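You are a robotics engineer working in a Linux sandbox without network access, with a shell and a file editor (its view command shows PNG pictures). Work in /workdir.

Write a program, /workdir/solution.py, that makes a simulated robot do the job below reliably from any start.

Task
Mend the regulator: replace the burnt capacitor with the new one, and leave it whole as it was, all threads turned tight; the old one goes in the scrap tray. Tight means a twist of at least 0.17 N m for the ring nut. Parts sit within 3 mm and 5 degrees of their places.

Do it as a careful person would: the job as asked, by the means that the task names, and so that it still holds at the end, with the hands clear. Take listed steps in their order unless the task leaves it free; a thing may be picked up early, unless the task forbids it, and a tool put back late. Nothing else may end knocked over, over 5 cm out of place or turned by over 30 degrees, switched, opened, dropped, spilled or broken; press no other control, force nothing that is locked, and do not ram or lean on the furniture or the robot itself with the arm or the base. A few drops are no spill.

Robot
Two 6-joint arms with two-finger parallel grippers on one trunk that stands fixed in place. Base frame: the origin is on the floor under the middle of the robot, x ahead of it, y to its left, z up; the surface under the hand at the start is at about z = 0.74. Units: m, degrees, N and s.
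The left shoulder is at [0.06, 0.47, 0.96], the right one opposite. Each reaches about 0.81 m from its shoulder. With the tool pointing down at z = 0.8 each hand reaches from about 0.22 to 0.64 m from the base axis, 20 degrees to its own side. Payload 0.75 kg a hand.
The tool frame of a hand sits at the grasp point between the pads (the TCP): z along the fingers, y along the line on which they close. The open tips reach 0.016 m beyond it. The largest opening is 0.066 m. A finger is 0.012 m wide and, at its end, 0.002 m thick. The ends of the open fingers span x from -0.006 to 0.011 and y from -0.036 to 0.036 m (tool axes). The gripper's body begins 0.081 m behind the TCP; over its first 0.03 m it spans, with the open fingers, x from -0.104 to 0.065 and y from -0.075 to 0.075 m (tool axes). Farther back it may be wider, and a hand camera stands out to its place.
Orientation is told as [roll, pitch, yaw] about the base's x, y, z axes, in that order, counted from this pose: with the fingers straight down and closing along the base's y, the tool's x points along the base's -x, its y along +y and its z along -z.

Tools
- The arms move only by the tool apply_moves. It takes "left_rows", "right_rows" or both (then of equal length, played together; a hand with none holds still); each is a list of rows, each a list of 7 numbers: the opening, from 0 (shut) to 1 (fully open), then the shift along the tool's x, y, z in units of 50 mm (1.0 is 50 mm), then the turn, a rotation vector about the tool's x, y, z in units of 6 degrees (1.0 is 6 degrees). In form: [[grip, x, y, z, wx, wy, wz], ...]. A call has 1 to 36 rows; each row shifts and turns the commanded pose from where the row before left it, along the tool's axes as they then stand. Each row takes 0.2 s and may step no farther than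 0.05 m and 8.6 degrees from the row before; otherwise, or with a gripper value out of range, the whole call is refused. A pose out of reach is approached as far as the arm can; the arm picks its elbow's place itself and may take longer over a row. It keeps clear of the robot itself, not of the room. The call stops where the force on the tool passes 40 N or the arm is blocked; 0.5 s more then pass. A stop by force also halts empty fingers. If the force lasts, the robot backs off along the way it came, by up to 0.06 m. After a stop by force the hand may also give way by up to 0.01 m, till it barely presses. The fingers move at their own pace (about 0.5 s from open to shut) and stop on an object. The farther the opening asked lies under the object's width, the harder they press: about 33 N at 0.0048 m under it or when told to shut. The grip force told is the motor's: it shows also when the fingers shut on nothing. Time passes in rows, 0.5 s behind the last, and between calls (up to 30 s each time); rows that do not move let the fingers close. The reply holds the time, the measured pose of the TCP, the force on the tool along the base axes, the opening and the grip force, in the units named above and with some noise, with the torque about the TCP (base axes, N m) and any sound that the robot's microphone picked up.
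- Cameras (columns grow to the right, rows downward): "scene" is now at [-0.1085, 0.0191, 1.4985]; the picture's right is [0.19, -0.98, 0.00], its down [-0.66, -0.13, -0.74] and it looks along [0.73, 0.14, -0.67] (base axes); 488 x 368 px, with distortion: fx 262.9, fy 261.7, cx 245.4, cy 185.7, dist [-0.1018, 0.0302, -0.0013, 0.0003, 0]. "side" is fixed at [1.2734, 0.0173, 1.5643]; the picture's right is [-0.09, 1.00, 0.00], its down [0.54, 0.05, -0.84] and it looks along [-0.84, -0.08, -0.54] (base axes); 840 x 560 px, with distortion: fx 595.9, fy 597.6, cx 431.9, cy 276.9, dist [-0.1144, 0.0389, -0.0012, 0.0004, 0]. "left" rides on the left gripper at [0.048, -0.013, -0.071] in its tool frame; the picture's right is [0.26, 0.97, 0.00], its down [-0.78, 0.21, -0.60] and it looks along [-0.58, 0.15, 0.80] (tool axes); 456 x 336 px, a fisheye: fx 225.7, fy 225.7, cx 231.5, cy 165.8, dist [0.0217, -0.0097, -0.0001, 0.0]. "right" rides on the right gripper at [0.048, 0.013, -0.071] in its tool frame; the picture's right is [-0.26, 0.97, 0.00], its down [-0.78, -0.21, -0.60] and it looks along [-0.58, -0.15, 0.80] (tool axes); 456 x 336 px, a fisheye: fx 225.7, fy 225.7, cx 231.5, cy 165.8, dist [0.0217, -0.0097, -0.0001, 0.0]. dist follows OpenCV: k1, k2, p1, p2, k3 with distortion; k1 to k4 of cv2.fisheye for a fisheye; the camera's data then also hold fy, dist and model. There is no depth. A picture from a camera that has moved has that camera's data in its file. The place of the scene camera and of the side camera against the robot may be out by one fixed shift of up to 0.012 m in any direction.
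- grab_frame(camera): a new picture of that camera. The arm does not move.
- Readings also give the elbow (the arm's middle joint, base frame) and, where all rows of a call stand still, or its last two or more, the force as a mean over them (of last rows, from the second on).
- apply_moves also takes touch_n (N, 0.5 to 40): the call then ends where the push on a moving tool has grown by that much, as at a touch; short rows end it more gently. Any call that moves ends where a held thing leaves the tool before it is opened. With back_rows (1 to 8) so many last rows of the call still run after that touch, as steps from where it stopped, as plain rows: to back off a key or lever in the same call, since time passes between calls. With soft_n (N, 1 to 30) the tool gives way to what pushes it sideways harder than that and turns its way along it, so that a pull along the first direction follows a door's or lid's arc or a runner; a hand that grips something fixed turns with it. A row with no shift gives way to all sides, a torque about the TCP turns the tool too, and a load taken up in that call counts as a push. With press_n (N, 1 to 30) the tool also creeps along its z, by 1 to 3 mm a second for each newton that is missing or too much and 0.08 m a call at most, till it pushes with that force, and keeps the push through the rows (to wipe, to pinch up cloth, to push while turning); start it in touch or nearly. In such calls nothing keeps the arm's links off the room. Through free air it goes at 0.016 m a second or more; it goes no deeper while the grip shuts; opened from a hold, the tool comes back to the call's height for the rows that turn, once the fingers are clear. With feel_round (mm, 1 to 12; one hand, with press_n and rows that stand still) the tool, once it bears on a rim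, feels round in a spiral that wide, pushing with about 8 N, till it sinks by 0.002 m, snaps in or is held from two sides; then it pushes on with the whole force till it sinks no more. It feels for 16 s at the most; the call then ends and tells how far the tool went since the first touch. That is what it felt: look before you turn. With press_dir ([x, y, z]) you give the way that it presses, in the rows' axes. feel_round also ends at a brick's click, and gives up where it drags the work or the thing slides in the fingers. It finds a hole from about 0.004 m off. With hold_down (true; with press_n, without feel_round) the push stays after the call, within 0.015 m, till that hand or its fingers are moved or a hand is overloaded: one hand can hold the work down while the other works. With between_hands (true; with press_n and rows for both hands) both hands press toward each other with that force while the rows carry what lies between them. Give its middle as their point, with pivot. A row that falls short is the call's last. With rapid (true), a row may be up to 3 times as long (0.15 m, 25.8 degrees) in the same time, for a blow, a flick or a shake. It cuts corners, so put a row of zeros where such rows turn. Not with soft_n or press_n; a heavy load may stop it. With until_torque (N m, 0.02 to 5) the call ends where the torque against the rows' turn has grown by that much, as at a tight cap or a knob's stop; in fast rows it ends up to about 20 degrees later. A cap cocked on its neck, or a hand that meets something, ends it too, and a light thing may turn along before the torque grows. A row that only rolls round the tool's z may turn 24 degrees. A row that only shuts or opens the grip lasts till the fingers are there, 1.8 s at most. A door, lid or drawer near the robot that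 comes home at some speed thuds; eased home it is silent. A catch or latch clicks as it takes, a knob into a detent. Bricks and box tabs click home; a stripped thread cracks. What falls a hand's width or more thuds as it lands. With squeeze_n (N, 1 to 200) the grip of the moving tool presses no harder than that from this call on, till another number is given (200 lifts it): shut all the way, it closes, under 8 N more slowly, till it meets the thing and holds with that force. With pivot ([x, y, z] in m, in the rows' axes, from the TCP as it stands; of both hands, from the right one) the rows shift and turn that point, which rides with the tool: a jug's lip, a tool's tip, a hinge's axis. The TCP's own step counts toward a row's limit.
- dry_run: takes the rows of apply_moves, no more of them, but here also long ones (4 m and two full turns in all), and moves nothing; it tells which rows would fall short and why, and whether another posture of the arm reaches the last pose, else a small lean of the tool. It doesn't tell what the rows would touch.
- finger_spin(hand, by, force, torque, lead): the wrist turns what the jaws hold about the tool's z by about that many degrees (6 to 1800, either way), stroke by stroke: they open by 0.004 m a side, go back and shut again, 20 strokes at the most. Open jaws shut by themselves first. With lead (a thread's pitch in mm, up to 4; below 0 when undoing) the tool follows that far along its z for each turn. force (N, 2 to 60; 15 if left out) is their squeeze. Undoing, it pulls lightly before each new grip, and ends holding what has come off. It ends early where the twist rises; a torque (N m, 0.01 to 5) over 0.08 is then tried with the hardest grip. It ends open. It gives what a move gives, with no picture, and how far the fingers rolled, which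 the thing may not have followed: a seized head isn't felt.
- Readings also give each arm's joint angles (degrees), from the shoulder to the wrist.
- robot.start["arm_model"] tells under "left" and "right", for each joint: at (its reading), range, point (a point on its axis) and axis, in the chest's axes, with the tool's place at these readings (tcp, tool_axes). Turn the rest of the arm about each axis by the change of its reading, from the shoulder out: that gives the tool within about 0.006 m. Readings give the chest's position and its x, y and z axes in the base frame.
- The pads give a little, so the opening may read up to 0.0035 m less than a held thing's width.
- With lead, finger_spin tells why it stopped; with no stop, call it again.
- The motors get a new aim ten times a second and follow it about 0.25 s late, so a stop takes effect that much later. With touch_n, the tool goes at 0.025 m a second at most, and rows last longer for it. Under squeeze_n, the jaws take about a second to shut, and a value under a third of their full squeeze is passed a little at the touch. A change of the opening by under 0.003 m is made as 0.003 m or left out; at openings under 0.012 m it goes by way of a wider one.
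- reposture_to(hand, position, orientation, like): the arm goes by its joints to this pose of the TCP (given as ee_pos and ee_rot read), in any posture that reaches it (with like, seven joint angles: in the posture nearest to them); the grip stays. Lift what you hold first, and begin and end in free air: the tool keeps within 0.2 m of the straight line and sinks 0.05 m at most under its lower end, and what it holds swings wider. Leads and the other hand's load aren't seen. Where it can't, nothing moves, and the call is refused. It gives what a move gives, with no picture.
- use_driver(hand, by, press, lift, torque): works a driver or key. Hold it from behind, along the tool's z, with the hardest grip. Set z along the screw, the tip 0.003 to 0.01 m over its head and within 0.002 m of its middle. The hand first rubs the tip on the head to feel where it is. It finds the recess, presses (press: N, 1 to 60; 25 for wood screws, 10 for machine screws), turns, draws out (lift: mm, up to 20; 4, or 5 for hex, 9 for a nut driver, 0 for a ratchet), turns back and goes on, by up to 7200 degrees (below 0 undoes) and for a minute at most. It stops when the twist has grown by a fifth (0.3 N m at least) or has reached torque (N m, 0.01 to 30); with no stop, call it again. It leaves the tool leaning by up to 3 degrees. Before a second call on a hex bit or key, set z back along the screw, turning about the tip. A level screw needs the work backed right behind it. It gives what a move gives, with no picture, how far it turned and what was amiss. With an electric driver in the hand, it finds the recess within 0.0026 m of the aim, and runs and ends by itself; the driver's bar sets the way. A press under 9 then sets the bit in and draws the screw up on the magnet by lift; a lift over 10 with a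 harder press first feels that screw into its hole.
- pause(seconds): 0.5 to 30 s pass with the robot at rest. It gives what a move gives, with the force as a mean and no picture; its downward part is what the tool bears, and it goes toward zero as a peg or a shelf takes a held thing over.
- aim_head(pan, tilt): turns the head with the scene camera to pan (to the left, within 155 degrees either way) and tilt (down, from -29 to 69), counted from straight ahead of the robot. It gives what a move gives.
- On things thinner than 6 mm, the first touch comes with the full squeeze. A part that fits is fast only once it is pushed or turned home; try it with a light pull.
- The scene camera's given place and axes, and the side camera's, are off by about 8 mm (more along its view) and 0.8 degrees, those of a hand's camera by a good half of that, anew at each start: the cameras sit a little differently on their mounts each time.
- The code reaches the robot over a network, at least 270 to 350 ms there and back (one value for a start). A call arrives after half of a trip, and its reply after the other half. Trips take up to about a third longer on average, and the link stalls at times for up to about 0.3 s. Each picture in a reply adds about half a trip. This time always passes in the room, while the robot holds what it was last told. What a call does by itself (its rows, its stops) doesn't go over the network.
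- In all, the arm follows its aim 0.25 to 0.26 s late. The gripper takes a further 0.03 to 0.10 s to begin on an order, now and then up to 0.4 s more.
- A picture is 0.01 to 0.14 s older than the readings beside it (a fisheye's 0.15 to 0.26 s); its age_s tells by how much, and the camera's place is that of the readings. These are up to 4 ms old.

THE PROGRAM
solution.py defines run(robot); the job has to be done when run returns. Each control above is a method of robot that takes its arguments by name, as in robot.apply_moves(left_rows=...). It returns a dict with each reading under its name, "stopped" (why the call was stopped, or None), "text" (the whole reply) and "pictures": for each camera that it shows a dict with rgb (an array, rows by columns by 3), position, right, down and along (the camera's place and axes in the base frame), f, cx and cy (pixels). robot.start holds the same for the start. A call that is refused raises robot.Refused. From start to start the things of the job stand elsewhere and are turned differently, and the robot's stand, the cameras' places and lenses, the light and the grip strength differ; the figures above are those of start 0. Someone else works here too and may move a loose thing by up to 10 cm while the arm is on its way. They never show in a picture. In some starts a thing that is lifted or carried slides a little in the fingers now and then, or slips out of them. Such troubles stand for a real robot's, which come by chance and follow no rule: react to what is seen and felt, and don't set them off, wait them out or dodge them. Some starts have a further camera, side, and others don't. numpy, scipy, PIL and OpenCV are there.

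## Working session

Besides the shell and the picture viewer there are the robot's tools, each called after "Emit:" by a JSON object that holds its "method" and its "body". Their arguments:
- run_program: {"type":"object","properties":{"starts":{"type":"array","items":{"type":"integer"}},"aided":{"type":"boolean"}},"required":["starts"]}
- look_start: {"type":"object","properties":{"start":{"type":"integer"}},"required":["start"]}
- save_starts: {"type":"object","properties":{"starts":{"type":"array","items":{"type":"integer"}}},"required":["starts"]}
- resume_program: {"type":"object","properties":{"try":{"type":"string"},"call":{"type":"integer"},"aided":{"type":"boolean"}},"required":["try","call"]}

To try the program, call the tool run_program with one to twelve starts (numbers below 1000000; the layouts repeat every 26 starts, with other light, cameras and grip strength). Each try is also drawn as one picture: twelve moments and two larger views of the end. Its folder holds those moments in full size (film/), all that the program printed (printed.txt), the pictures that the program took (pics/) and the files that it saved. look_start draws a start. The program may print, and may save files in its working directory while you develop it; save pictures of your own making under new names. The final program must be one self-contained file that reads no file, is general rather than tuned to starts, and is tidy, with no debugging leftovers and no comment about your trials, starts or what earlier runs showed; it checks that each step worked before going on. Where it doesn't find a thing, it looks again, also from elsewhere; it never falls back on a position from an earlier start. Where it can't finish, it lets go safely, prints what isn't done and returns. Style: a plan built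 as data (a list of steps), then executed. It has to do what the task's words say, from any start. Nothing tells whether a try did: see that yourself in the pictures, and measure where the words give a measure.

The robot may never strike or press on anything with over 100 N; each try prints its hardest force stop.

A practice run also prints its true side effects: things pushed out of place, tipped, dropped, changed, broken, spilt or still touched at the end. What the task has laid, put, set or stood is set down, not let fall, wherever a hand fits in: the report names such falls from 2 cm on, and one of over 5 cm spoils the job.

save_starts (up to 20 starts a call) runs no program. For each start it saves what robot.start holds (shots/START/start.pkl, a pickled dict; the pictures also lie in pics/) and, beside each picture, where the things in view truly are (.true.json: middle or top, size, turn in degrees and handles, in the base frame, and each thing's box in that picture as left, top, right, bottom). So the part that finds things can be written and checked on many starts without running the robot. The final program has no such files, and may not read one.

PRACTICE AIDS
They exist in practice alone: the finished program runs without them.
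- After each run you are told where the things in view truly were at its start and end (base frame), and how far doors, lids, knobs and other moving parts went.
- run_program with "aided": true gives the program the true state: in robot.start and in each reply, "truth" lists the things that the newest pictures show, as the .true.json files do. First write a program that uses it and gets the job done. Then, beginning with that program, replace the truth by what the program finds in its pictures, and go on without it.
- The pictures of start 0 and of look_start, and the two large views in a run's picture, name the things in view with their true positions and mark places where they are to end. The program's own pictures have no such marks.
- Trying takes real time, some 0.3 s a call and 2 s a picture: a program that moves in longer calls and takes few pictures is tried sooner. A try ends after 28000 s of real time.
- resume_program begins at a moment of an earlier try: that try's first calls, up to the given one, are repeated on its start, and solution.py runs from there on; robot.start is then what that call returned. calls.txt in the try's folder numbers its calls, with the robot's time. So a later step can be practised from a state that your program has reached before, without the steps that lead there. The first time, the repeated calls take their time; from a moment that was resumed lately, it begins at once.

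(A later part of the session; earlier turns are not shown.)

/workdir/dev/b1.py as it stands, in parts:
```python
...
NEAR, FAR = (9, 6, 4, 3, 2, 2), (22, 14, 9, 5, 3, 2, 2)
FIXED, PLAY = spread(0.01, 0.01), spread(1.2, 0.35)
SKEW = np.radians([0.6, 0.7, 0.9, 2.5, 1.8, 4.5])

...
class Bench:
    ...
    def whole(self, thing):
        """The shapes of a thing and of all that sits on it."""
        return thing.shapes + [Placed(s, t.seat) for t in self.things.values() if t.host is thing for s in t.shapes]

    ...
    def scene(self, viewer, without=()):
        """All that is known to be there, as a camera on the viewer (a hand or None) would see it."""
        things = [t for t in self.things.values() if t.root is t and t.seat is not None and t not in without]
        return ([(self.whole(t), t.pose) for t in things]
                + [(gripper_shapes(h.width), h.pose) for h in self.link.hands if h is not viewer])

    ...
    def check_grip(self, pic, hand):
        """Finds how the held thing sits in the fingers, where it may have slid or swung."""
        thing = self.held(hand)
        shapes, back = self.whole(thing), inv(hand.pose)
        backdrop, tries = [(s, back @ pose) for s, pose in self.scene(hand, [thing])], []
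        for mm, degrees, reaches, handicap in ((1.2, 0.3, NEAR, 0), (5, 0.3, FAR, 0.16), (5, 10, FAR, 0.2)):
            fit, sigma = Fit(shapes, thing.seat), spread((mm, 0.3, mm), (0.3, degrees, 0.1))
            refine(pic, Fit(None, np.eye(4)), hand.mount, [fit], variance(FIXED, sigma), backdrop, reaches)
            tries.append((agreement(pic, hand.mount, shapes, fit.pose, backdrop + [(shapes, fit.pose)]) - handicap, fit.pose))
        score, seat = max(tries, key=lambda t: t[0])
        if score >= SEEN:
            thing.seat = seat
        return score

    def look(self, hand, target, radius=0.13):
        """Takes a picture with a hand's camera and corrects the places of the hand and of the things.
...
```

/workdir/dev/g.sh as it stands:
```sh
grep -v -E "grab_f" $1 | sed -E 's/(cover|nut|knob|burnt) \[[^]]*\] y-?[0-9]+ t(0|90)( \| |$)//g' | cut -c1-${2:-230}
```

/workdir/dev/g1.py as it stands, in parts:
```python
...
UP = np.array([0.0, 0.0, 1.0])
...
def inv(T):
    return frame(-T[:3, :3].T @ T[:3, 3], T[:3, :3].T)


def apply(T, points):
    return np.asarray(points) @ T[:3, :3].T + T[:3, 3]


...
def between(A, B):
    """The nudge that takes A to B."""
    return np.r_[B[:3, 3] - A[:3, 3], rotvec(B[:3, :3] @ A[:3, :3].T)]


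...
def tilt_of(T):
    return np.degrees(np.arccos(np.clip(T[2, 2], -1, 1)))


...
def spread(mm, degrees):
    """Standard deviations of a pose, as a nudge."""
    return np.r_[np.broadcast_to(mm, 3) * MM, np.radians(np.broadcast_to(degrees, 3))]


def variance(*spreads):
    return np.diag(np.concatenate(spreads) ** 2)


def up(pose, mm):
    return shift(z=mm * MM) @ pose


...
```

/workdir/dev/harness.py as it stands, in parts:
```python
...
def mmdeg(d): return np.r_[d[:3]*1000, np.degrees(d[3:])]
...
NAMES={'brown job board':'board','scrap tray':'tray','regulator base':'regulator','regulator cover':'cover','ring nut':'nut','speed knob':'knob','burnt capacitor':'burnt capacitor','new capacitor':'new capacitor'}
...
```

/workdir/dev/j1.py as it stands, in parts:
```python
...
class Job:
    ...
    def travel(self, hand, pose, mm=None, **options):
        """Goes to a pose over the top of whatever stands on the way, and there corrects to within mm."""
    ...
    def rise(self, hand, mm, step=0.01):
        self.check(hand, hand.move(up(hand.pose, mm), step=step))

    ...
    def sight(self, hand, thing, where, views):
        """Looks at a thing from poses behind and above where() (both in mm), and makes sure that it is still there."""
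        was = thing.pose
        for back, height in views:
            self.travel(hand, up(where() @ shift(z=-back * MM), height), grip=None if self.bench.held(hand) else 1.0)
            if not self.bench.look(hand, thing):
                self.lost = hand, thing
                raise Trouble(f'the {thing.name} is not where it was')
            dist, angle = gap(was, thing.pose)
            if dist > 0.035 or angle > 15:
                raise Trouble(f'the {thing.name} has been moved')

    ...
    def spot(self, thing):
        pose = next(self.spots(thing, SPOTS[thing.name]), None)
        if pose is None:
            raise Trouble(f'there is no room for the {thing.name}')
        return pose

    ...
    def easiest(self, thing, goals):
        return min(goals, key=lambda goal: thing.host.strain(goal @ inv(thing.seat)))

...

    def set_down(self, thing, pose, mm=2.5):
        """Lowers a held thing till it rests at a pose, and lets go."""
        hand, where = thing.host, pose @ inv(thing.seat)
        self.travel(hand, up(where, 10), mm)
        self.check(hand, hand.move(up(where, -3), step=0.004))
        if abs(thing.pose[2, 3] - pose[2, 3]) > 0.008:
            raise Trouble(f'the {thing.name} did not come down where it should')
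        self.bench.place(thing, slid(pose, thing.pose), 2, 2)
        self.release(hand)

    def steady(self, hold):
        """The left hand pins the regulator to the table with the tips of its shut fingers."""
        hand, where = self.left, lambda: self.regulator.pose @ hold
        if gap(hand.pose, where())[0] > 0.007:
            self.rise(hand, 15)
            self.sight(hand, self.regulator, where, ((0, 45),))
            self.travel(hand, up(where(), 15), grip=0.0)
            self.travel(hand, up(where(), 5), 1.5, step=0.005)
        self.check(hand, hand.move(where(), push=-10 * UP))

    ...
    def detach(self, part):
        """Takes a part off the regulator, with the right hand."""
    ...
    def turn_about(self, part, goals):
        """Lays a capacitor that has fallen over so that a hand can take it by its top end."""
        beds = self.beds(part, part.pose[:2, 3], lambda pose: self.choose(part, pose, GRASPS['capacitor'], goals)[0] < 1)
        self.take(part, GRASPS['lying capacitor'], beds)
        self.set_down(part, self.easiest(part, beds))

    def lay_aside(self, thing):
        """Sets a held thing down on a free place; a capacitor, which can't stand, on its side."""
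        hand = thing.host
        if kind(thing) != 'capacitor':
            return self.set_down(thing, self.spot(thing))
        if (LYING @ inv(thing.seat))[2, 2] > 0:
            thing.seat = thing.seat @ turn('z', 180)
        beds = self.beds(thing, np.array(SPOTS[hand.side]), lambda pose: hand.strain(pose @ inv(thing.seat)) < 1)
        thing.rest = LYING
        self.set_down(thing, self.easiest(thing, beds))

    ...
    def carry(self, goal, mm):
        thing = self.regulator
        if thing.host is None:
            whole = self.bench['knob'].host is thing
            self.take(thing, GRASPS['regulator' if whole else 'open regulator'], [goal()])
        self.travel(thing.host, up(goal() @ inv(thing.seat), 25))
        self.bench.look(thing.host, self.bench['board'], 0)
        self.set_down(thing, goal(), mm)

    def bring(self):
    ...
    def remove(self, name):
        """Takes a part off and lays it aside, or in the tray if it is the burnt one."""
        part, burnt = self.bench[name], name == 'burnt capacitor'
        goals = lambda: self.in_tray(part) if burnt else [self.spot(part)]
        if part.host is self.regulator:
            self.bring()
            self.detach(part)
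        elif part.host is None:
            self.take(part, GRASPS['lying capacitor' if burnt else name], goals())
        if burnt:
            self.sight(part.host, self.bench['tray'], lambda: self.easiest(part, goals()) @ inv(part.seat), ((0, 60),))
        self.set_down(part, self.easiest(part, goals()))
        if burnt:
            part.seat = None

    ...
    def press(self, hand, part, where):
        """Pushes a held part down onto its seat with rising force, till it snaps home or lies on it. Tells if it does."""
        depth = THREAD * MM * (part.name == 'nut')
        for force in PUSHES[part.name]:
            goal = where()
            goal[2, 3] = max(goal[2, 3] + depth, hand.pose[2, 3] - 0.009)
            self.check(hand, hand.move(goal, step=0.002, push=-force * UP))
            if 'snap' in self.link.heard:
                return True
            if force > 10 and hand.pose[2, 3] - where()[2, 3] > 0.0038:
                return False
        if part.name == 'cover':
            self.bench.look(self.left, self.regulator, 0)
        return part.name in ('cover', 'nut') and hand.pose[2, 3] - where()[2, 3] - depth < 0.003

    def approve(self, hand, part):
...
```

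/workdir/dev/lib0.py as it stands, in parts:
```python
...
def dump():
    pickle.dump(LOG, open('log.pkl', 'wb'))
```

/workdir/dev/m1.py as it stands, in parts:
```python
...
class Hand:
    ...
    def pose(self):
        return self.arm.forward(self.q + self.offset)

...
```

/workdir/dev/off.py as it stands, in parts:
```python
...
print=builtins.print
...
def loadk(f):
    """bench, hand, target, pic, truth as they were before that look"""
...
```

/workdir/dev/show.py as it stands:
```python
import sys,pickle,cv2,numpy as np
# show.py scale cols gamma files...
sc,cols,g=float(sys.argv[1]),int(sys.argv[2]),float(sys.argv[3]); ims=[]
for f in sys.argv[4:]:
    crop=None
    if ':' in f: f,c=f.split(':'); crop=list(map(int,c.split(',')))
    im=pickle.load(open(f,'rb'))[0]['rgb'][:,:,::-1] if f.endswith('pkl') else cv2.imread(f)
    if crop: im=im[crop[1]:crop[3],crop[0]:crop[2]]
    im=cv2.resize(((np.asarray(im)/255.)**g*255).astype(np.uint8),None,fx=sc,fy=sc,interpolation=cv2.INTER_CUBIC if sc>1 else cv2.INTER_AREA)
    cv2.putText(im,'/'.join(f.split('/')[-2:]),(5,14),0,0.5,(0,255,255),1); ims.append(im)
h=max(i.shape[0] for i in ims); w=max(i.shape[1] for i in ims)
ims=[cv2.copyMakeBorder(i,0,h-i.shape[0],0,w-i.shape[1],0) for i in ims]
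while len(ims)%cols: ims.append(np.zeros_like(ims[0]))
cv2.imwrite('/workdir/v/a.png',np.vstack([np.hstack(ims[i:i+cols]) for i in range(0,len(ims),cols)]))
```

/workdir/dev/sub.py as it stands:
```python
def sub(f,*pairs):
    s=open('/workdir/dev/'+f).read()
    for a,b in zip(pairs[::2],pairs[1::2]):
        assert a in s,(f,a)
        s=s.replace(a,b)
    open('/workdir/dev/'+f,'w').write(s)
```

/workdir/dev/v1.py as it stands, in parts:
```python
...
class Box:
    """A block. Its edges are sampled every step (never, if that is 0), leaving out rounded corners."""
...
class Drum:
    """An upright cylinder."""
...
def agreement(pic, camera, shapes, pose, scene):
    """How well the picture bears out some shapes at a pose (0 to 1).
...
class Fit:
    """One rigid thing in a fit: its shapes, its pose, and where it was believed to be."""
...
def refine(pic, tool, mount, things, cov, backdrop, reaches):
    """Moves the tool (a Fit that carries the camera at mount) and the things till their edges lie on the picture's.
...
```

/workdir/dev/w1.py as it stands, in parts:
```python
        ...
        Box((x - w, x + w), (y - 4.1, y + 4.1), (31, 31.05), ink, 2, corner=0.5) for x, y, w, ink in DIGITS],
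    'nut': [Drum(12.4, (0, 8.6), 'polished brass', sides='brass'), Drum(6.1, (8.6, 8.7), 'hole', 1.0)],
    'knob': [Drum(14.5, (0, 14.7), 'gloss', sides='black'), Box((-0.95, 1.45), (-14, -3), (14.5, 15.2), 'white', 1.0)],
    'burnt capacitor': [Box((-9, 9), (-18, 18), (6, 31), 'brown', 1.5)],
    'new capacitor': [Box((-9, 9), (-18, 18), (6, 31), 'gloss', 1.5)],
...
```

```bash
cd /workdir; for s in 22 24 25; do awk '/===== remove \(.nut/,/===== remove \(.cover/' runs/032_start$s/dbg.txt | grep -E " R8 .*w2|T: " | sed -E 's/.*(nut seat\[[^]]*\] y-?[0-9]+).*/      \1/' | sed -E 's/^(#[0-9]+).*R8 (\[[^]]*\]).*T(\[[^]]*\]) (w[0-9.]+).*/\1 \2 \3 \4/' | grep -v "T:" | tail -26 | paste -sd'|' | cut -c1-1400; done; awk '/===== refit \(.nut/,/===== fasten/' runs/032_start24/dbg.txt | grep -v grab_f | sed -E 's/(cover|knob|burnt|new c) (seat)?\[[^]]*\] y-?[0-9]+ t(0|90)( \| |$)//g' | cut -c1-150 | tail -n +90 | grep -E "R8|T:|grip|R7" | head -40
```

```text
      nut seat[0 0 0] y0|      nut seat[0 0 0] y0|#64 [315.9 -50.2 802. ] [ 12 -21  -5] w23.4|      nut seat[ 0 -1  0] y141|#72 [313.5 -49.6 800.2] [-39  26 -10] w23.4|#79 [318.2 -51.7 801.6] [ 19  -9 -12] w23.4|#85 [315.8 -49.7 802.2] [ 13 -28  -3] w23.4|#91 [314.2 -51.1 801.7] [-14  15 -12] w23.7|      nut seat[0 0 3] y-13|#98 [314.6 -49.7 803.2] [  8 -17   1] w23.7|#104 [314.  -51.2 803.8] [ -6  20 -11] w23.7|#110 [313.9 -51.1 804.1] [ 12  12 -10] w23.4|#117 [314.  -51.7 806.2] [-56  -7   1] w23.4|      nut seat[0 1 5] y-165|#126 [316.  -51.  806.7] [12  0 -7] w23.4|#132 [315.  -51.3 806.4] [ 15 -30   2] w23.4|#139 [314.6 -51.9 806.2] [-12 -32   5] w23.7|#145 [315.  -52.1 807.2] [26 -4 -9] w23.7|      nut seat[0 0 8] y41|#152 [314.9 -52.4 807.7] [ 17 -27   2] w23.7|#158 [314.4 -53.2 809.3] [ -3   9 -11] w23.4|#164 [314.5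 -53.7 809.6] [-38  21   1] w23.4|#170 [315.2 -54.3 808.6] [ 18 -15   4] w23.4|      nut seat[0 0 9] y-115|#178 [314.3 -54.2 809. ] [ 14 -20   1] w23.4|      nut seat[-3  2 35] y27
      nut seat[0 1 0] y0|      nut seat[0 1 0] y0|#66 [313.  -54.7 800.2] [-29 -15   2] w23.4|      nut seat[0 0 0] y143|#73 [310.8 -54.4 800.7] [41  7 -8] w23.4|#79 [310.4 -55.5 801.9] [ 21  -9 -10] w23.4|#85 [310.1 -55.4 801.8] [-18  26 -10] w23.4|#91 [311.4 -56.  804.1] [ 10 -24   0] w23.4|      nut seat[0 0 3] y-14|#99 [310.5 -54.5 805. ] [ 13 -12 -10] w23.8|#105 [312.1 -56.  803.2] [ 20 -20   3] w23.8|#112 [312.3 -55.9 806.8] [-8  4 -7] w23.4|#118 [311.4 -56.1 805.3] [-16  17   0] w23.4|      nut seat[0 1 5] y-165|#126 [310.2 -57.2 807.3] [-10  30 -10] w23.4|#132 [309.5 -58.1 807.5] [-7  0 -3] w23.4|#142 [310.2 -56.6 805.7] [ 20 -20  -4] w23.8|#149 [310.3 -58.3 806.9] [ 19 -25   2] w23.8|      nut seat[0 0 8] y42|#156 [310.7 -58.9 808.8] [29 -2 -6] w23.8|#162 [310.1 -59.1 809. ] [-4 11 -6] w23.4|#168 [309.3 -60.2 809.1] [-25   8   6] w23.4|#174 [309.2 -59.8 809. ] [-7 14 -7] w23.4|      nut seat[0 0 9] y-111|#181 [310.1 -60.3 810.2] [ 9  4 -5] w23.8|      nut seat[ 0  1 35] y29
      nut seat[0 0 0] y0|      nut seat[0 0 0] y0|#66 [307.  -49.6 800.3] [-8  1 -9] w23.4|      nut seat[0 0 0] y142|#74 [306.4 -47.6 802.5] [-22  26  -7] w23.2|#82 [304.1 -48.  800.9] [-13 -15  -4] w23.6|#88 [306.7 -50.4 802.4] [-4 -9 -7] w23.4|#95 [307.8 -49.1 803. ] [-40   8  -4] w23.7|      nut seat[0 0 3] y-10|#103 [306.9 -49.3 804.8] [-15  23  -7] w23.8|#110 [307.5 -49.8 801.7] [-18 -14   4] w23.6|#116 [307.3 -50.7 803.9] [-33  13  -1] w23.2|#122 [306.6 -51.1 806.1] [-17 -24   2] w23.6|      nut seat[0 0 5] y-162|#129 [304.8 -51.8 805.5] [ 26 -10  -3] w23.6|#136 [306.3 -53.1 805.6] [-26  13   1] w23.7|#142 [306.7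 -53.1 805.8] [ 30 -26  -3] w23.8|#148 [307.  -54.4 808.3] [  5   2 -10] w23.6|      nut seat[ 0 -1  8] y45|#156 [309.  -53.4 807.2] [ 4 -8 -2] w23.6|#163 [310.4 -54.2 809.5] [-19 -17  -1] w23.2|#169 [308.6 -54.6 808.3] [ 3  7 -5] w23.2|#175 [309.4 -54.4 809. ] [-30   5   9] w23.4|      nut seat[0 0 9] y-108|#182 [309.3 -55.  809.9] [-2  9 -6] w23.6|      nut seat[ 0  0 32] y34
     T: nut seat[-1  1  9] y-75 t0 | regul [291 -45 740] y-101 t0
#375 apply_ t=783.4 R8 [285.7 -71.8 806. ][   0.4    0.6 -111.2] F[ 2.   3.2 -3.1] T[-21  13  -2] w37.4 g0   
#379 apply_ t=790.8 R8 [285.8 -72.9 808.4][ 0.2  0.1 30.8] F[ 0.1  0.2 -0.3] T[-5 -6  6] w23.4 g33   
#382 apply_ t=795.8 R8 [285.2 -75.5 806.9][  -0.2   -0.4 -110.4] F[-1.6 -2.6  0.9] T[-9 -6 10] w37.4 g0   
#386 apply_ t=803.2 R8 [286.1 -72.8 807.6][-0.1 -0.2 30.5] F[0.6 1.9 6.1] T[-7 -3 -5] w23.4 g33   
#389 apply_ t=808.8 R8 [285.9 -71.8 808. ][   0.1    0.4 -110.4] F[-1.5 -2.3 -3.5] T[ 22 -12   0] w37.4 g0   
#392 apply_ t=814.3 R8 [285.2 -73.  808.9][-0.1 -0.  30.6] F[-1.5 -3.5  0.9] T[ 21 -19   6] w23.8 g33   
#395 apply_ t=819.5 R8 [286.6 -72.1 809.9][   0.2    0.3 -110.6] F[ 1.4  3.3 -4. ] T[ 10 -12  -1] w36.7 g0   
#398 apply_ t=825.0 R8 [285.6 -72.9 809.3][ 0.1 -0.  30. ] F[1.  3.2 1.8] T[-24   2   6] w23.8 g33   
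     T: nut seat[0 0 9] y137 t0 | regul [291 -45 740] y-100 t0
#402 apply_ t=831.5 R8 [285.4 -73.1 810.3][  -0.6   -0.2 -110.2] F[1.  1.1 0.1] T[-15   5   5] w36.7 g0   
#405 apply_ t=837.1 R8 [286.4 -73.  809.4][ 0.  -0.2 29.9] F[ 7.4 11.3  0.4] T[-23   6   5] w23.4 g33   
#408 apply_ t=842.0 R8 [288.  -71.2 811.3][   0.3    0.6 -110.9] F[ 0.7  1.5 -2.8] T[28 -7 -6] w37.4 g0   
#411 apply_ t=847.6 R8 [285.4 -72.8 809.8][ 0.2 -0.1 30. ] F[0.8 1.2 3.6] T[-22   3   8] w23.4 g33   
#414 apply_ t=852.7 R7 [285.5 -73.4 809.9][ -0.   -0.  -98.9] F[ 2.   1.1 -1.2] T[ 6  5 -7] w37.4 g0   
     T: nut seat[-1  0 34] y56 t0 | regul [291 -46 740] y-100 t0
     grip nut 0.6 moved [-0.5 -0.  -0.4 -0.  -0.   0. ] seat [ 1.  -0.  18.4]
     T: nut seat[ 0  0 55] y-174 t1 | regul [291 -46 740] y-100 t0
     grip nut 0.37 moved [ 0.2 -0.1  0.1 -0.  -0.   0. ] seat [ 1.2 -0.1 18.5]
     T: nut seat[-1  4 27] y-173 t1 | regul [291 -46 740] y-100 t0
     grip nut 0.38 moved [-0.3  0.   0.9  0.   0.  -0. ] seat [ 0.9 -0.1 19.4]
#427 apply_ t=910.7 R7 [286.4 -75.2 813.9][-0.1  0.2 29. ] F[1.2 0.6 4.5] T[-25   7   6] w23.4 g33   
#429 apply_ t=914.6 R7 [287.  -74.1 810.5][ 0.1 -0.2 28.9] F[-0.3  0.5 10.5] T[-26   8  -4] w23.4 g32   
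```

```bash
cd /workdir/dev; cat > t40.py <<'E'
exec(open('/workdir/dev/off.py').read())
import glob,re,sys
rows=[]
for f in sorted(glob.glob('../runs/03[0-2]_*/k_*.pkl')):
    d=pickle.load(open(f,'rb'))
    held=[n for n,(h,s,r) in d[4].items() if h in('left','right')]
    if not held: continue
    b,hand,target,pic,tp=loadk(f); th=b[held[0]]
    tr=[t for t in d[6] if NAMES.get(t['name'])==held[0] and 'centre' in t]
    if not tr or tr[0]['tilt']>30: continue
    c=apply(th.pose,th.size*UP/2); dz=(tr[0]['centre'][2]-c[2])*1e3
    rows.append((f[8:-4],held[0],th.host is hand,round(dz,1),tr[0]['tilt'],round(tilt_of(th.pose),1)))
import collections
by=collections.defaultdict(list)
for r in rows: by[r[1]].append(r[3])
for k,v in by.items(): print(k,len(v),np.percentile(v,[0,5,25,50,75,95,100]))
for r in rows:
    if abs(r[3]-np.median(by[r[1]]))>2.4 or abs(r[4]-r[5])>2.5: print(r)
E
python t40.py
```

```text
regulator 53 [-14.3  -1.7  -1.   -0.1   0.5   1.4   2. ]
knob 74 [-1.3 -0.9 -0.3  0.1  0.4  0.8  1.4]
nut 109 [-5.4 -0.9 -0.1  0.2  0.5  1.3  1.8]
cover 120 [-3.6 -2.  -0.7  0.1  0.6  1.5  2.3]
burnt capacitor 56 [-6.2 -1.8 -0.6 -0.1  0.5  2.2  4.3]
new capacitor 52 [-5.3 -3.  -0.1  0.9  1.5  3.6  6.5]
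('030_start11/k_247', 'new capacitor', True, np.float64(-1.5), 1, np.float64(0.7))
('030_start4/k_234', 'burnt capacitor', True, np.float64(2.5), 1, np.float64(0.4))
('030_start6/k_248', 'new capacitor', True, np.float64(-4.2), 4, np.float64(0.8))
('030_start6/k_250', 'new capacitor', True, np.float64(-2.7), 2, np.float64(0.3))
('031_start14/k_288', 'new capacitor', True, np.float64(5.0), 8, np.float64(0.3))
('031_start14/k_290', 'new capacitor', True, np.float64(3.9), 9, np.float64(0.1))
('031_start17/k_247', 'burnt capacitor', True, np.float64(4.3), 4, np.float64(0.5))
('031_start17/k_268', 'new capacitor', True, np.float64(0.4), 6, np.float64(0.2))
('031_start17/k_281', 'new capacitor', True, np.float64(6.5), 26, np.float64(0.3))
('031_start21/k_231', 'burnt capacitor', True, np.float64(-6.2), 3, np.float64(0.6))
('031_start21/k_253', 'new capacitor', True, np.float64(-5.3), 5, np.float64(0.4))
('031_start21/k_255', 'new capacitor', True, np.float64(-3.3), 4, np.float64(0.1))
('031_start5/k_018', 'regulator', True, np.float64(-14.3), 1, np.float64(1.0))
('031_start5/k_230', 'burnt capacitor', True, np.float64(2.4), 1, np.float64(0.6))
('032_start15/k_257', 'new capacitor', True, np.float64(-0.2), 3, np.float64(0.4))
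('032_start15/k_259', 'new capacitor', True, np.float64(2.1), 4, np.float64(0.5))
('032_start20/k_278', 'cover', False, np.float64(-2.7), 1, np.float64(0.3))
('032_start20/k_281', 'cover', False, np.float64(-2.4), 1, np.float64(0.3))
('032_start20/k_288', 'cover', False, np.float64(-3.1), 0, np.float64(0.1))
('032_start23/k_215', 'cover', True, np.float64(-3.6), 1, np.float64(1.2))
('032_start24/k_321', 'nut', True, np.float64(-5.4), 1, np.float64(0.3))
('032_start24/k_323', 'nut', True, np.float64(-5.2), 0, np.float64(0.4))
```

```bash
cd /workdir; for r in 031_start5 032_start5; do awk '/===== bring/,/===== remove \(.knob/' runs/$r/dbg.txt | sh dev/g.sh /dev/stdin 200 | tail -n +8; done; awk '/===== remove \(.burnt/,/===== refit \(.cover/' runs/031_start21/dbg.txt | sh dev/g.sh /dev/stdin 200 | grep -E "T:|grip|!!|w3[45]"
```

```text
     look left regulator True {'board': 0.81, 'regul': 0.91} eps [ 0.2 -0.1 -0.   0.   0.  -0.1] rel [ 0.3  0.4 -0.1  0.   0.1 -0. ] err [-3.8 -0.1  1.3]
#11 apply_ t=34.5 L4 [486.9 164.8 845.5][ 0.5  9.9 91.2] F[ 16.8 -10.8  -3.6] T[ 25  27 -10] w66.0 g0   
#12 apply_ t=36.2 L4 [487.6 166.3 847.5][-0.  10.1 91.4] F[ 17.4 -11.5  -3.8] T[17 29 -5] w66.0 g0   
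#13 apply_ t=38.6 L8 [489.2 166.2 798.7][-0.3 10.2 91.5] F[ 1.8 -2.1  4.5] T[ 23  26 -10] w66.0 g0   
#14 apply_ t=40.3 L4 [488.3 165.  798. ][-0.  10.  91.2] F[-14.2   8.3   1.5] T[-20 -23  11] w66.0 g0   
#15 apply_ t=42.1 L1 [488.6 164.8 797.9][ 0.   9.9 90.8] F[0.2 0.7 3.2] T[ 10  40 -21] w56.8 g33   
#16 apply_ t=45.0 L7 [489.3 163.1 815.9][ 0.1  9.9 90.7] F[ 9.  -5.1 -7.3] T[ 25  19 -16] w57.1 g33   
#17 apply_ t=49.2 L17 [316.7 -17.4 795.1][-0.5  9.  89.6] F[ 0.4 -1.1  2.7] T[29 16 -3] w57.1 g33   
     T: cover seat[0 0 0] y0 t1 | new c [477  25 766] y-90 t0 | knob seat[0 0 1] y0 t1 | regul [320 -17 746] y-92 t1
     grip regulator 0.72 moved [-3.3  0.1 14.9 -0.   0.4  0.1] seat [-9.3  0.1 48.3]
     look left board True {'board': 0.86} eps [ 0.2  0.   0.2 -0.  -0.   0. ] rel [3.2 4.2 0.3 0.1 0.  0.1] err [-4.2  1.3  0.3]
#19 apply_ t=52.0 L4 [315.7 -18.5 796.9][ 0.1  9.  89.6] F[-8.3 16.3  0.1] T[-28 -30  -6] w57.1 g33   
#20 apply_ t=53.8 L4 [314.6 -21.1 798.4][ 0.4  9.5 90.2] F[-0.1  0.2 -3.7] T[37  8 -7] w57.1 g34   
#21 apply_ t=56.0 L7 [315.5 -22.3 788.4][ 0.1  9.9 89.9] F[-0.5  1.   4.3] T[53 14  5] w57.1 g33   
#22 apply_ t=57.2 L1 [315.9 -22.  788.2][-0.3  9.7 89.5] F[ 3.5 -6.4 -1.4] T[17 17  2] w57.1 g33   
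#23 apply_ t=58.5 L1 [315.3 -22.  788.2][-0.3  9.6 89.5] F[-2.4  3.9 -2. ] T[-35  -8   7] w66.0 g0   
#24 apply_ t=60.8 L7 [314.6 -21.  816. ][-0.3  9.7 89.5] F[ 0.6 -0.5 -8.4] T[-37  -8   4] w66.0 g0   
== checkpoint 24 bring
===== remove ('knob',)
     look left regulator True {'board': 0.81, 'regul': 0.9} eps [ 0.1 -0.1 -0.   0.   0.  -0. ] rel [ 0.4  0.2 -0.  -0.   0.1  0. ] err [-4.  -0.2  1.4]
#11 apply_ t=32.6 L4 [485.7 166.2 844.8][ 0.  10.1 91.5] F[ 16.3 -11.2  -3.3] T[25 29 -5] w66.0 g0   
#12 apply_ t=34.3 L4 [488.2 164.4 849.5][-0.2 10.3 91.4] F[-13.4   7.7   0.7] T[-24 -24   9] w66.0 g0   
#13 apply_ t=36.1 L4 [488.6 165.  848.4][ 0.1 10.1 91.5] F[-7.5  4.7  2. ] T[-3  3  4] w66.0 g0   
#14 apply_ t=38.8 L9 [489.8 166.7 799.1][-0.1  9.7 91.6] F[ 3.1 -1.4  5. ] T[ 23  23 -12] w66.0 g0   
#15 apply_ t=40.5 L4 [488.3 166.2 796.6][-0.1 10.1 91.4] F[ 5.5 -3.3 -0.1] T[15  5 -8] w66.0 g0   
#16 apply_ t=42.2 L1 [487.9 165.8 796.5][-0.1 10.2 91.4] F[11.5 -7.4  3. ] T[ 41  62 -13] w56.8 g33   
#17 apply_ t=44.5 L7 [488.2 165.2 814.7][ 0.  10.1 91. ] F[  1.2  -0.1 -11.6] T[-20 -23   8] w56.8 g33   
#18 apply_ t=48.8 L17 [313.4 -15.3 788.7][-0.1  9.  90.2] F[ 0.7 -3.   3. ] T[38 11 -5] w56.8 g32   
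     T: cover seat[0 0 0] y0 t1 | new c [477  25 766] y-90 t0 | knob seat[1 0 0] y0 t1 | regul [317 -16 757] y-91 t1
     grip regulator 0.77 moved [-0.5  0.1  0.   0.1  0.1  0. ] seat [-5.2  0.1 32.1]
     look left board True {'board': 0.84} eps [ 0.2  0.   0.2 -0.1 -0.   0. ] rel [ 3.5  4.6  0.4  0.1 -0.1  0.1] err [-4.4  0.9  0.3]
#20 apply_ t=51.6 L4 [314.3 -18.1 780.3][ 0.2  9.5 89.8] F[-7.9 13.9  2.6] T[ 33   8 -13] w56.8 g33   
#21 apply_ t=53.2 L4 [315.2 -19.6 781.4][ 0.2 10.  90.1] F[ 4.  -7.4 -6.9] T[ 15  -6 -10] w56.8 g33   
#22 apply_ t=55.3 L6 [314.8 -18.4 771.4][ 0.2 10.4 90. ] F[-6.2 11.4  6.8] T[ -1 -33   5] w56.8 g34   
#23 apply_ t=56.6 L2 [314.8 -18.3 771.5][ 0.1 10.3 90. ] F[ 0.7 -0.2 -0.7] T[ 0 -4 -1] w56.8 g33   
#24 apply_ t=57.8 L1 [314.8 -18.3 771.5][ 0.1 10.3 90. ] F[ 0.2 -0.4 -0.3] T[2 7 1] w66.0 g0   
#25 apply_ t=60.1 L7 [315.2 -18.2 802.7][-0.2 10.6 90.2] F[-0.1 -0.6 -8.6] T[-34 -10   6] w66.0 g0   
== checkpoint 25 bring
===== remove ('knob',)
     T: new c [427 -75 766] y-90 t0 | burnt seat[0 1 0] y0 t0 | regul [314 -29 740] y-91 t0
     T: new c [427 -75 766] y-90 t0 | burnt seat[0 1 0] y0 t0 | regul [314 -29 740] y-91 t0
     T: new c [427 -75 766] y-90 t0 | burnt seat[0 1 0] y0 t0 | regul [314 -29 740] y-91 t0
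#226 apply_ t=438.6 R1 [311.9 -15.7 779.7][  0.3  34.7 -90.5] F[-0.9  1.  -1.5] T[-2 10 -7] w34.8 g33   
#227 apply_ t=443.1 R18 [314.7 -14.7 814.9][  0.5  35.5 -90.7] F[ 3.1  2.5 -6.7] T[-11  19  26] w34.8 g33   ['heard: pop']
     T: new c [427 -75 766] y-90 t0 | burnt seat[-2  3 35] y0 t1 | regul [315 -29 740] y-91 t0
     grip burnt capacitor 0.73 moved [-0.9  0.   0.8  0.  -0.1 -0. ] seat [-9.9  0.  35.6]
#229 apply_ t=452.5 R36 [ 384.  -120.7  862.7][-9.9 -1.3 82.7] F[-7.  -9.6  0.8] T[ 30 -11   0] w34.8 g33   
#230 apply_ t=457.4 R20 [ 416.7 -175.1  864.6][ -0.4  34.9 169.7] F[ 7.1 10.7 -4.9] T[-20  11 -28] w34.8 g32   
     T: new c [427 -75 766] y-90 t0 | burnt [ 429 -180  823] y170 t3 | regul [315 -29 740] y-91 t0
     grip burnt capacitor 0.72 moved [-2.8 -0.   4.4 -0.1 -0.3 -0. ] seat [-12.6  -0.   40. ]
#232 apply_ t=460.4 R5 [ 414.8 -175.6  816.4][  0.9  34.8 170.7] F[-1.8 -2.8  2.2] T[-2 -5  5] w34.8 g33   
#233 apply_ t=462.5 R6 [ 416.4 -174.6  808.2][  0.6  35.5 170.5] F[-2.7 -1.7 12.5] T[-24  -2 -26] w34.8 g33   
#234 apply_ t=463.7 R2 [ 416.5 -172.4  808.5][ -0.2  35.6 170. ] F[ 4.   5.  -3.9] T[-22   0 -25] w34.8 g33   
     T: new c [427 -75 766] y-90 t0 | regul [315 -29 740] y-91 t0
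     T: new c [427 -75 766] y-90 t0 | regul [315 -29 740] y-91 t0
#250 apply_ t=509.1 R1 [424.  -84.5 798.4][  0.1  34.9 -90.8] F[-1.2 -0.5  3.6] T[-8 -9 -1] w34.8 g33   
#251 apply_ t=511.4 R7 [424.9 -84.5 815.7][  0.4  34.8 -90.7] F[ 2.8  3.3 -8.8] T[  8 -25 -25] w34.8 g33   
#252 apply_ t=514.6 R12 [309.2 -16.9 826.2][ -0.1  34.5 -90.9] F[1.  0.6 5. ] T[-12  16  23] w34.8 g33   
     T: new c seat[ 2 -2 42] y1 t5 | regul [315 -29 740] y-91 t0
     grip new capacitor 0.53 moved [ 0.2  0.  -0.2  0.   0.1 -0. ] seat [-8.7  0.  33.1]
#254 apply_ t=517.3 R4 [312.1 -15.8 799. ][  0.1  34.7 -90.8] F[-3.  -6.1  4.4] T[-11  23  27] w34.8 g33   
     T: new c seat[-1  1 17] y0 t4 | regul [315 -29 740] y-91 t0
     grip new capacitor 0.45 moved [ 0.1  0.  -0.2  0.   0.2 -0. ] seat [-8.6  0.  32.8]
#256 apply_ t=520.8 R7 [312.4 -15.3 787.9][  0.2  34.9 -90.8] F[-3.6 -5.7  4.2] T[-8 18 24] w34.8 g33   
#257 apply_ t=522.5 R4 [313.1 -15.6 787.9][  0.4  34.7 -90.6] F[ 0.9  0.5 -2.9] T[-1  7 11] w34.8 g33   
#258 apply_ t=524.1 R4 [312.9 -16.1 787.5][  0.1  34.3 -91.3] F[ 6.5  8.8 -7.8] T[ 2 24 13] w34.8 g33   
#259 apply_ t=525.9 R4 [311.6 -16.1 787.8][  0.2  34.7 -90.9] F[ 7.6  8.8 -7.4] T[-6 -3 14] w34.8 g33   
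#260 apply_ t=528.8 R10 [312.6 -12.6 783.6][  0.5  35.3 -90.5] F[ 0.6 -0.8 11.4] T[ 0 29 28] w34.8 g33   
#261 apply_ t=531.7 R10 [312.1 -12.6 782.9][  0.8  35.  -90.3] F[ 1.3  1.1 13.3] T[20 16 22] w34.8 g33   
#262 apply_ t=534.8 R11 [311.7 -14.5 780.5][ -0.   34.8 -91.1] F[-3.6 -2.8 21.8] T[ 50  -9 -25] w34.8 g33   ['heard: snap']
#263 apply_ t=536.5 R4 [311.9 -15.4 780.7][  0.1  34.8 -90.8] F[ 3.1  5.  -0.2] T[ 4  1 -1] w34.8 g33   
     T: new c seat[ 0  0 -1] y0 t1 | regul [316 -27 740] y-90 t0
```

```bash
cd /workdir/dev; cat > t41.py <<'E'
exec(open('/workdir/dev/off.py').read())
import glob,re,sys,collections
def variants(b,hand,pic):
    thing=b.held(hand); shapes,back=b.whole(thing),inv(hand.pose)
    backdrop=[(s,back@pose) for s,pose in b.scene(hand,[thing])]; out=[]
    for drop,mm,deg,reaches in ((0,1.2,0.3,NEAR),(5,1.2,1,NEAR),(10,2,1,NEAR),(0,5,0.3,FAR),(0,5,10,FAR)):
        fit=Fit(shapes,back@up(thing.pose,-drop))
        refine(pic,Fit(None,np.eye(4)),hand.mount,[fit],variance(FIXED,spread((mm,0.3,mm),(0.3,deg,0.1))),backdrop,reaches)
        out.append((agreement(pic,hand.mount,shapes,fit.pose,backdrop+[(shapes,fit.pose)]),(hand.pose@fit.pose-thing.pose)[2,3]*1e3))
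    return out
res=[]
for f in sorted(glob.glob('../runs/03[0-2]_*/k_*.pkl')):
    d=pickle.load(open(f,'rb'))
    held=[n for n,(h,s,r) in d[4].items() if h==d[1]]
    if not held: continue
    b,hand,target,pic,tp=loadk(f); th=b[held[0]]
    tr=[t for t in d[6] if NAMES.get(t['name'])==held[0] and 'centre' in t]
    if not tr or tr[0]['tilt']>7: continue
    c=apply(th.pose,th.size*UP/2); dz=(tr[0]['centre'][2]-c[2])*1e3
    res.append((f[8:-4],held[0],dz,variants(b,hand,pic)))
pickle.dump(res,open('t41.pkl','wb'))
for f,n,dz,v in res:
    if dz<-2.4 or v[1][0]>v[0][0]+0.03 and v[1][1]<-2.5 or v[2][0]>v[0][0]+0.05 and v[2][1]<-4: print(f,n[:5],round(dz,1),' | '.join(f'{s:.2f} {z:5.1f}' for s,z in v))
print(len(res))
E
time python t41.py
```

```text
030_start10/k_239 burnt 0.3 0.64  -0.9 | 0.68  -4.4 | 0.45  -8.8 | 0.73  -2.7 | 0.80  -1.9
030_start11/k_230 burnt 2.0 0.51  -0.5 | 0.49  -5.4 | 0.60 -10.4 | 0.52  -1.1 | 0.52  -1.2
030_start3/k_250 burnt -0.2 0.44  -0.2 | 0.58  -5.1 | 0.51  -9.8 | 0.50  -9.4 | 0.56  -1.5
030_start6/k_248 new c -4.2 0.34   0.3 | 0.43  -4.2 | 0.46 -10.5 | 0.35  -2.5 | 0.51  -2.1
030_start6/k_250 new c -2.7 0.41  -0.8 | 0.46  -5.4 | 0.44 -10.6 | 0.36  -2.3 | 0.43  -2.6
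031_start12/k_259 new c 1.2 0.37   0.2 | 0.56  -5.0 | 0.50 -10.5 | 0.53  -4.7 | 0.39  -0.1
031_start12/k_314 nut -1.3 0.41  -1.5 | 0.45  -3.8 | 0.32  -9.7 | 0.44  -3.3 | 0.45  -3.4
031_start13/k_625 nut -1.0 0.36  -0.4 | 0.45  -3.9 | 0.24 -10.3 | 0.44  -2.6 | 0.42  -2.0
031_start17/k_245 burnt -0.0 0.40  -0.2 | 0.47  -5.5 | 0.53 -10.9 | 0.50 -10.9 | 0.48  -2.8
031_start17/k_266 new c 0.5 0.33  -0.2 | 0.38  -4.9 | 0.37  -8.7 | 0.38  -0.3 | 0.45   0.8
031_start20/k_237 burnt -2.3 0.32   0.2 | 0.46  -5.1 | 0.58 -10.4 | 0.52 -10.4 | 0.46  -4.0
031_start20/k_239 burnt -2.2 0.45  -0.3 | 0.50  -4.7 | 0.59  -9.0 | 0.48  -3.7 | 0.50  -3.9
031_start21/k_231 burnt -6.2 0.55   0.0 | 0.79  -5.1 | 0.61  -9.7 | 0.79  -5.2 | 0.58  -4.9
031_start21/k_253 new c -5.3 0.53   0.2 | 0.51  -5.0 | 0.52  -8.9 | 0.78  -5.0 | 0.53  -4.7
031_start21/k_255 new c -3.3 0.46   0.1 | 0.59  -4.8 | 0.56  -9.8 | 0.64  -5.0 | 0.45  -4.5
031_start5/k_018 regul -14.3 0.12  -0.3 | 0.17  -5.7 | 0.80 -15.2 | 0.80 -15.3 | 0.81 -15.2
032_start23/k_215 cover -3.6 0.79  -3.8 | 0.79  -3.9 | 0.79  -4.0 | 0.79  -3.9 | 0.79  -3.9
032_start23/k_239 burnt -0.8 0.75  -0.5 | 0.85  -4.9 | 0.58  -8.9 | 0.86  -2.6 | 0.84  -2.4
032_start24/k_231 burnt -1.6 0.42  -0.3 | 0.55  -5.8 | 0.62 -11.1 | 0.72  -1.6 | 0.71  -1.7
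032_start24/k_321 nut -5.4 0.24   1.3 | 0.37  -4.8 | 0.27 -11.2 | 0.28   3.9 | 0.29   3.9
032_start24/k_323 nut -5.2 0.39  -1.9 | 0.46  -4.9 | 0.26 -11.1 | 0.45  -4.5 | 0.24   1.4
032_start24/k_422 nut -0.5 0.37  -0.1 | 0.42  -3.9 | 0.23  -9.6 | 0.39  -1.3 | 0.39  -0.8
346
real	1m51.156s
user	1m49.535s
sys	0m0.962s
```

```bash
cd /workdir/dev; cat > t42.py <<'E'
exec(open('/workdir/dev/off.py').read())
import glob,re,sys,collections
res=pickle.load(open('t41.pkl','rb'))
def prep(name,n):
    out=[]
    c=[r for r in res if r[1]==name and abs(r[2])<2.5]
    for f,_,dz,v in c[::max(1,len(c)//n)]:
        b,hand,target,pic,tp=loadk('../runs/'+f+'.pkl'); th=b[name]; back=inv(hand.pose)
        out.append((pic,hand.mount,back@up(th.pose,dz),[(s,back@p) for s,p in b.scene(hand,[th])]))
    return out
def score(data,shapes):
    s=[];z=[]
    for pic,mount,seat,backdrop in data:
        fit=Fit(shapes,seat); refine(pic,Fit(None,np.eye(4)),mount,[fit],variance(FIXED,spread((1.5,0.3,0.8),(0.3,0.5,0.1))),backdrop,NEAR)
        s.append(agreement(pic,mount,shapes,fit.pose,backdrop+[(shapes,fit.pose)])); z.append(mmdeg(between(seat,fit.pose))[[0,2]])
    return f'{np.mean(s):.3f} p10 {np.percentile(s,10):.2f} {np.mean(z,0)}'
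if sys.argv[1]=='c':
  for name,mat in(('burnt capacitor','brown'),('new capacitor','gloss')):
    data=prep(name,20)
    for x,y,top in((9,18,31),(8.6,18,31),(8.6,17.6,31),(9,17.6,31),(8.3,17.6,31),(8.6,17.6,30.4),(9,18,30),(9,18,32)):
        print(name,x,y,top,score(data,[Box((-x,x),(-y,y),(6,top),mat,1.5)]),flush=True)
else:
    data=prep('nut',25)
    for r,h,hole in((12.4,8.6,6.1),(12.1,8.6,6.1),(11.8,8.6,6.1),(12.1,9,6.1),(12.1,8.2,6.1),(12.1,8.6,5.8),(12.1,8.6,6.4),(12.4,8.6,6.4)):
        print(r,h,hole,score(data,[Drum(r,(0,h),'polished brass',sides='brass'),Drum(hole,(h,h+.1),'hole',1.0)]),flush=True)
E
python t42.py c > /tmp/c.txt & python t42.py n; wait; cat /tmp/c.txt; cd ..;  python dev/show.py 1 4 0.7 runs/030_start3/l_250.jpg:300,100,700,450 runs/031_start12/l_259.jpg:300,100,700,450 runs/031_start17/l_245.jpg:300,100,700,450 runs/031_start20/l_237.jpg:300,100,700,450 runs/032_start24/l_231.jpg:300,100,700,450 runs/031_start17/l_266.jpg:300,100,700,450 runs/030_start6/l_248.jpg:300,100,700,450 runs/031_start13/l_625.jpg:300,100,700,450
```

```text
12.4 8.6 6.1 0.474 p10 0.40 [-0.1  0.1]
12.1 8.6 6.1 0.488 p10 0.41 [ 0.1 -0.2]
11.8 8.6 6.1 0.478 p10 0.40 [ 0.3 -0.4]
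12.1 9 6.1 0.487 p10 0.40 [ 0.2 -0. ]
12.1 8.2 6.1 0.486 p10 0.41 [ 0.  -0.4]
12.1 8.6 5.8 0.438 p10 0.39 [ 0.1 -0.2]
12.1 8.6 6.4 0.496 p10 0.40 [ 0. -0.]
12.4 8.6 6.4 0.489 p10 0.40 [-0.2  0.2]
burnt capacitor 9 18 31 0.620 p10 0.42 [-0.2  0.3]
burnt capacitor 8.6 18 31 0.612 p10 0.43 [0.1 0.1]
burnt capacitor 8.6 17.6 31 0.684 p10 0.52 [ 0.2 -0. ]
burnt capacitor 9 17.6 31 0.657 p10 0.48 [-0.1  0.2]
burnt capacitor 8.3 17.6 31 0.624 p10 0.53 [0.4 0.1]
burnt capacitor 8.6 17.6 30.4 0.668 p10 0.50 [ 0.3 -0.1]
burnt capacitor 9 18 30 0.677 p10 0.48 [-0.   0.3]
burnt capacitor 9 18 32 0.538 p10 0.37 [-0.2  0.3]
new capacitor 9 18 31 0.599 p10 0.41 [0.2 0.2]
new capacitor 8.6 18 31 0.594 p10 0.44 [0.6 0. ]
new capacitor 8.6 17.6 31 0.576 p10 0.42 [ 0.7 -0.1]
new capacitor 9 17.6 31 0.548 p10 0.40 [0.3 0.1]
new capacitor 8.3 17.6 31 0.571 p10 0.44 [0.9 0.1]
new capacitor 8.6 17.6 30.4 0.549 p10 0.38 [ 0.8 -0.1]
new capacitor 9 18 30 0.605 p10 0.45 [0.5 0.1]
new capacitor 9 18 32 0.549 p10 0.31 [0.1 0.3]
```

View /workdir/v/a.png

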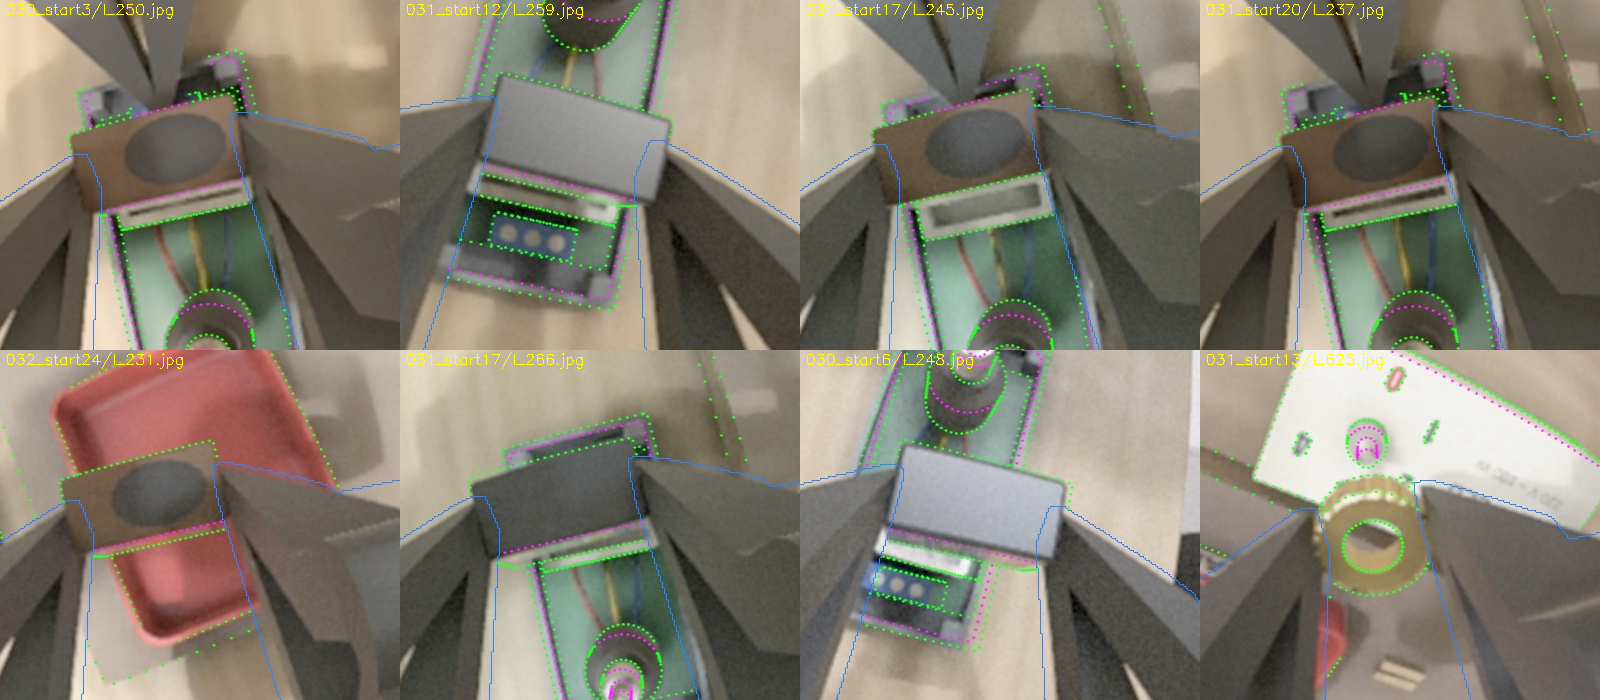

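```bash
cd /workdir/dev; cat > e14.py <<'E'
from sub import sub
sub('w1.py',"[Drum(12.4, (0, 8.6), 'polished brass', sides='brass'), Drum(6.1, (8.6, 8.7), 'hole', 1.0)]","[Drum(12.2, (0, 8.7), 'polished brass', sides='brass'), Drum(6.35, (8.7, 8.8), 'hole', 1.0)]",
"[Box((-9, 9), (-18, 18), (6, 31), 'brown', 1.5)]","[Box((-8.7, 8.7), (-17.6, 17.6), (6, 31), 'brown', 1.5)]")
sub('b1.py',
"""        for mm, degrees, reaches, handicap in ((1.2, 0.3, NEAR, 0), (5, 0.3, FAR, 0.16), (5, 10, FAR, 0.2)):
            fit, sigma = Fit(shapes, thing.seat), spread((mm, 0.3, mm), (0.3, degrees, 0.1))
""","""        for sunk, mm, degrees, reaches, handicap in GRIP_CHANGES:
            fit, sigma = Fit(shapes, back @ up(thing.pose, -sunk)), spread((mm, 0.3, mm), (0.3, degrees, 0.1))
""",
"""SKEW = np""","""# What may happen to a held thing: how far it sinks (mm), give or take (mm, degrees), and how much better that has to fit.
GRIP_CHANGES = [(0, 1.2, 0.3, NEAR, 0), (5, 1.2, 1, NEAR, 0.11), (0, 5, 0.3, FAR, 0.16), (0, 5, 10, FAR, 0.2)]
SKEW = np""")
sub('j1.py',
"""        was = thing.pose
        for back, height in views:
""","""        was = thing.pose
        if not hand.grip and not self.bench.held(hand):
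            self.rise(hand, 22)
        for back, height in views:
""",
"""            self.rise(hand, 15)
            self.sight(hand, self.regulator, where, ((0, 45),))
""","""            self.sight(hand, self.regulator, where, ((0, 45),))
""",
"""        hand, where = thing.host, pose @ inv(thing.seat)
        self.travel(hand, up(where, 10), mm)
""","""        hand = thing.host
        self.travel(hand, up(pose() @ inv(thing.seat), 25))
        self.bench.look(hand, self.bench['board'], 0)
        pose = pose()
        where = pose @ inv(thing.seat)
        self.travel(hand, up(where, 10), mm)
""",
"""        self.travel(thing.host, up(goal() @ inv(thing.seat), 25))
        self.bench.look(thing.host, self.bench['board'], 0)
        self.set_down(thing, goal(), mm)
""","""        self.set_down(thing, goal, mm)
""",
"""        self.set_down(part, self.easiest(part, beds))
""","""        self.set_down(part, lambda: self.easiest(part, beds))
""",
"return self.set_down(thing, self.spot(thing))","return self.set_down(thing, lambda: self.spot(thing))",
"        self.set_down(thing, self.easiest(thing, beds))","        self.set_down(thing, lambda: self.easiest(thing, beds))",
"        self.set_down(part, self.easiest(part, goals()))","        self.set_down(part, lambda: self.easiest(part, goals()))",
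'''    def set_down(self, thing, pose, mm=2.5):
        """Lowers a held thing till it rests at a pose, and lets go."""''','''    def set_down(self, thing, goal, mm=2.5):
        """Lowers a held thing till it rests at the pose goal(), and lets go."""''',
"up(pose() @ inv(thing.seat), 25)","up(goal() @ inv(thing.seat), 25)","pose = pose()","pose = goal()",
"""        if part.host is self.regulator:
            self.detach(part)
        elif part.host is None:
            if kind""","""        if part.host is self.regulator:
            if name == 'nut':
                return
            self.detach(part)
        elif part.host is None:
            if kind""",
"goal[2, 3] = max(goal[2, 3] + depth, hand.pose[2, 3] - 0.009)","goal[2, 3] = hand.pose[2, 3] + np.clip(goal[2, 3] + depth - hand.pose[2, 3], -0.009, 0)",
"""        return part.name in ('cover', 'nut') and hand.pose[2, 3] - where()[2, 3] - depth < 0.003
""","""        return hand.pose[2, 3] - where()[2, 3] - depth < {'cover': 0.003, 'nut': 0.008}.get(part.name, -1)
""")
E
python e14.py; grep -n "def remove" -A18 j1.py
```

```text
404:    def remove(self, name):
405-        """Takes a part off and lays it aside, or in the tray if it is the burnt one."""
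406-        part, burnt = self.bench[name], name == 'burnt capacitor'
407-        goals = lambda: self.in_tray(part) if burnt else [self.spot(part)]
408-        if part.host is self.regulator:
409-            self.bring()
410-            self.detach(part)
411-        elif part.host is None:
412-            self.take(part, GRASPS['lying capacitor' if burnt else name], goals())
413-        if burnt:
414-            self.sight(part.host, self.bench['tray'], lambda: self.easiest(part, goals()) @ inv(part.seat), ((0, 60),))
415-        self.set_down(part, lambda: self.easiest(part, goals()))
416-        if burnt:
417-            part.seat = None
418-
419-    def refit(self, name):
420-        """Puts a part in its place on the regulator. If it doesn't go home, it is tried a little to either side, then taken anew."""
421-        part, bench = self.bench[name], self.bench
422-        self.bring()
```

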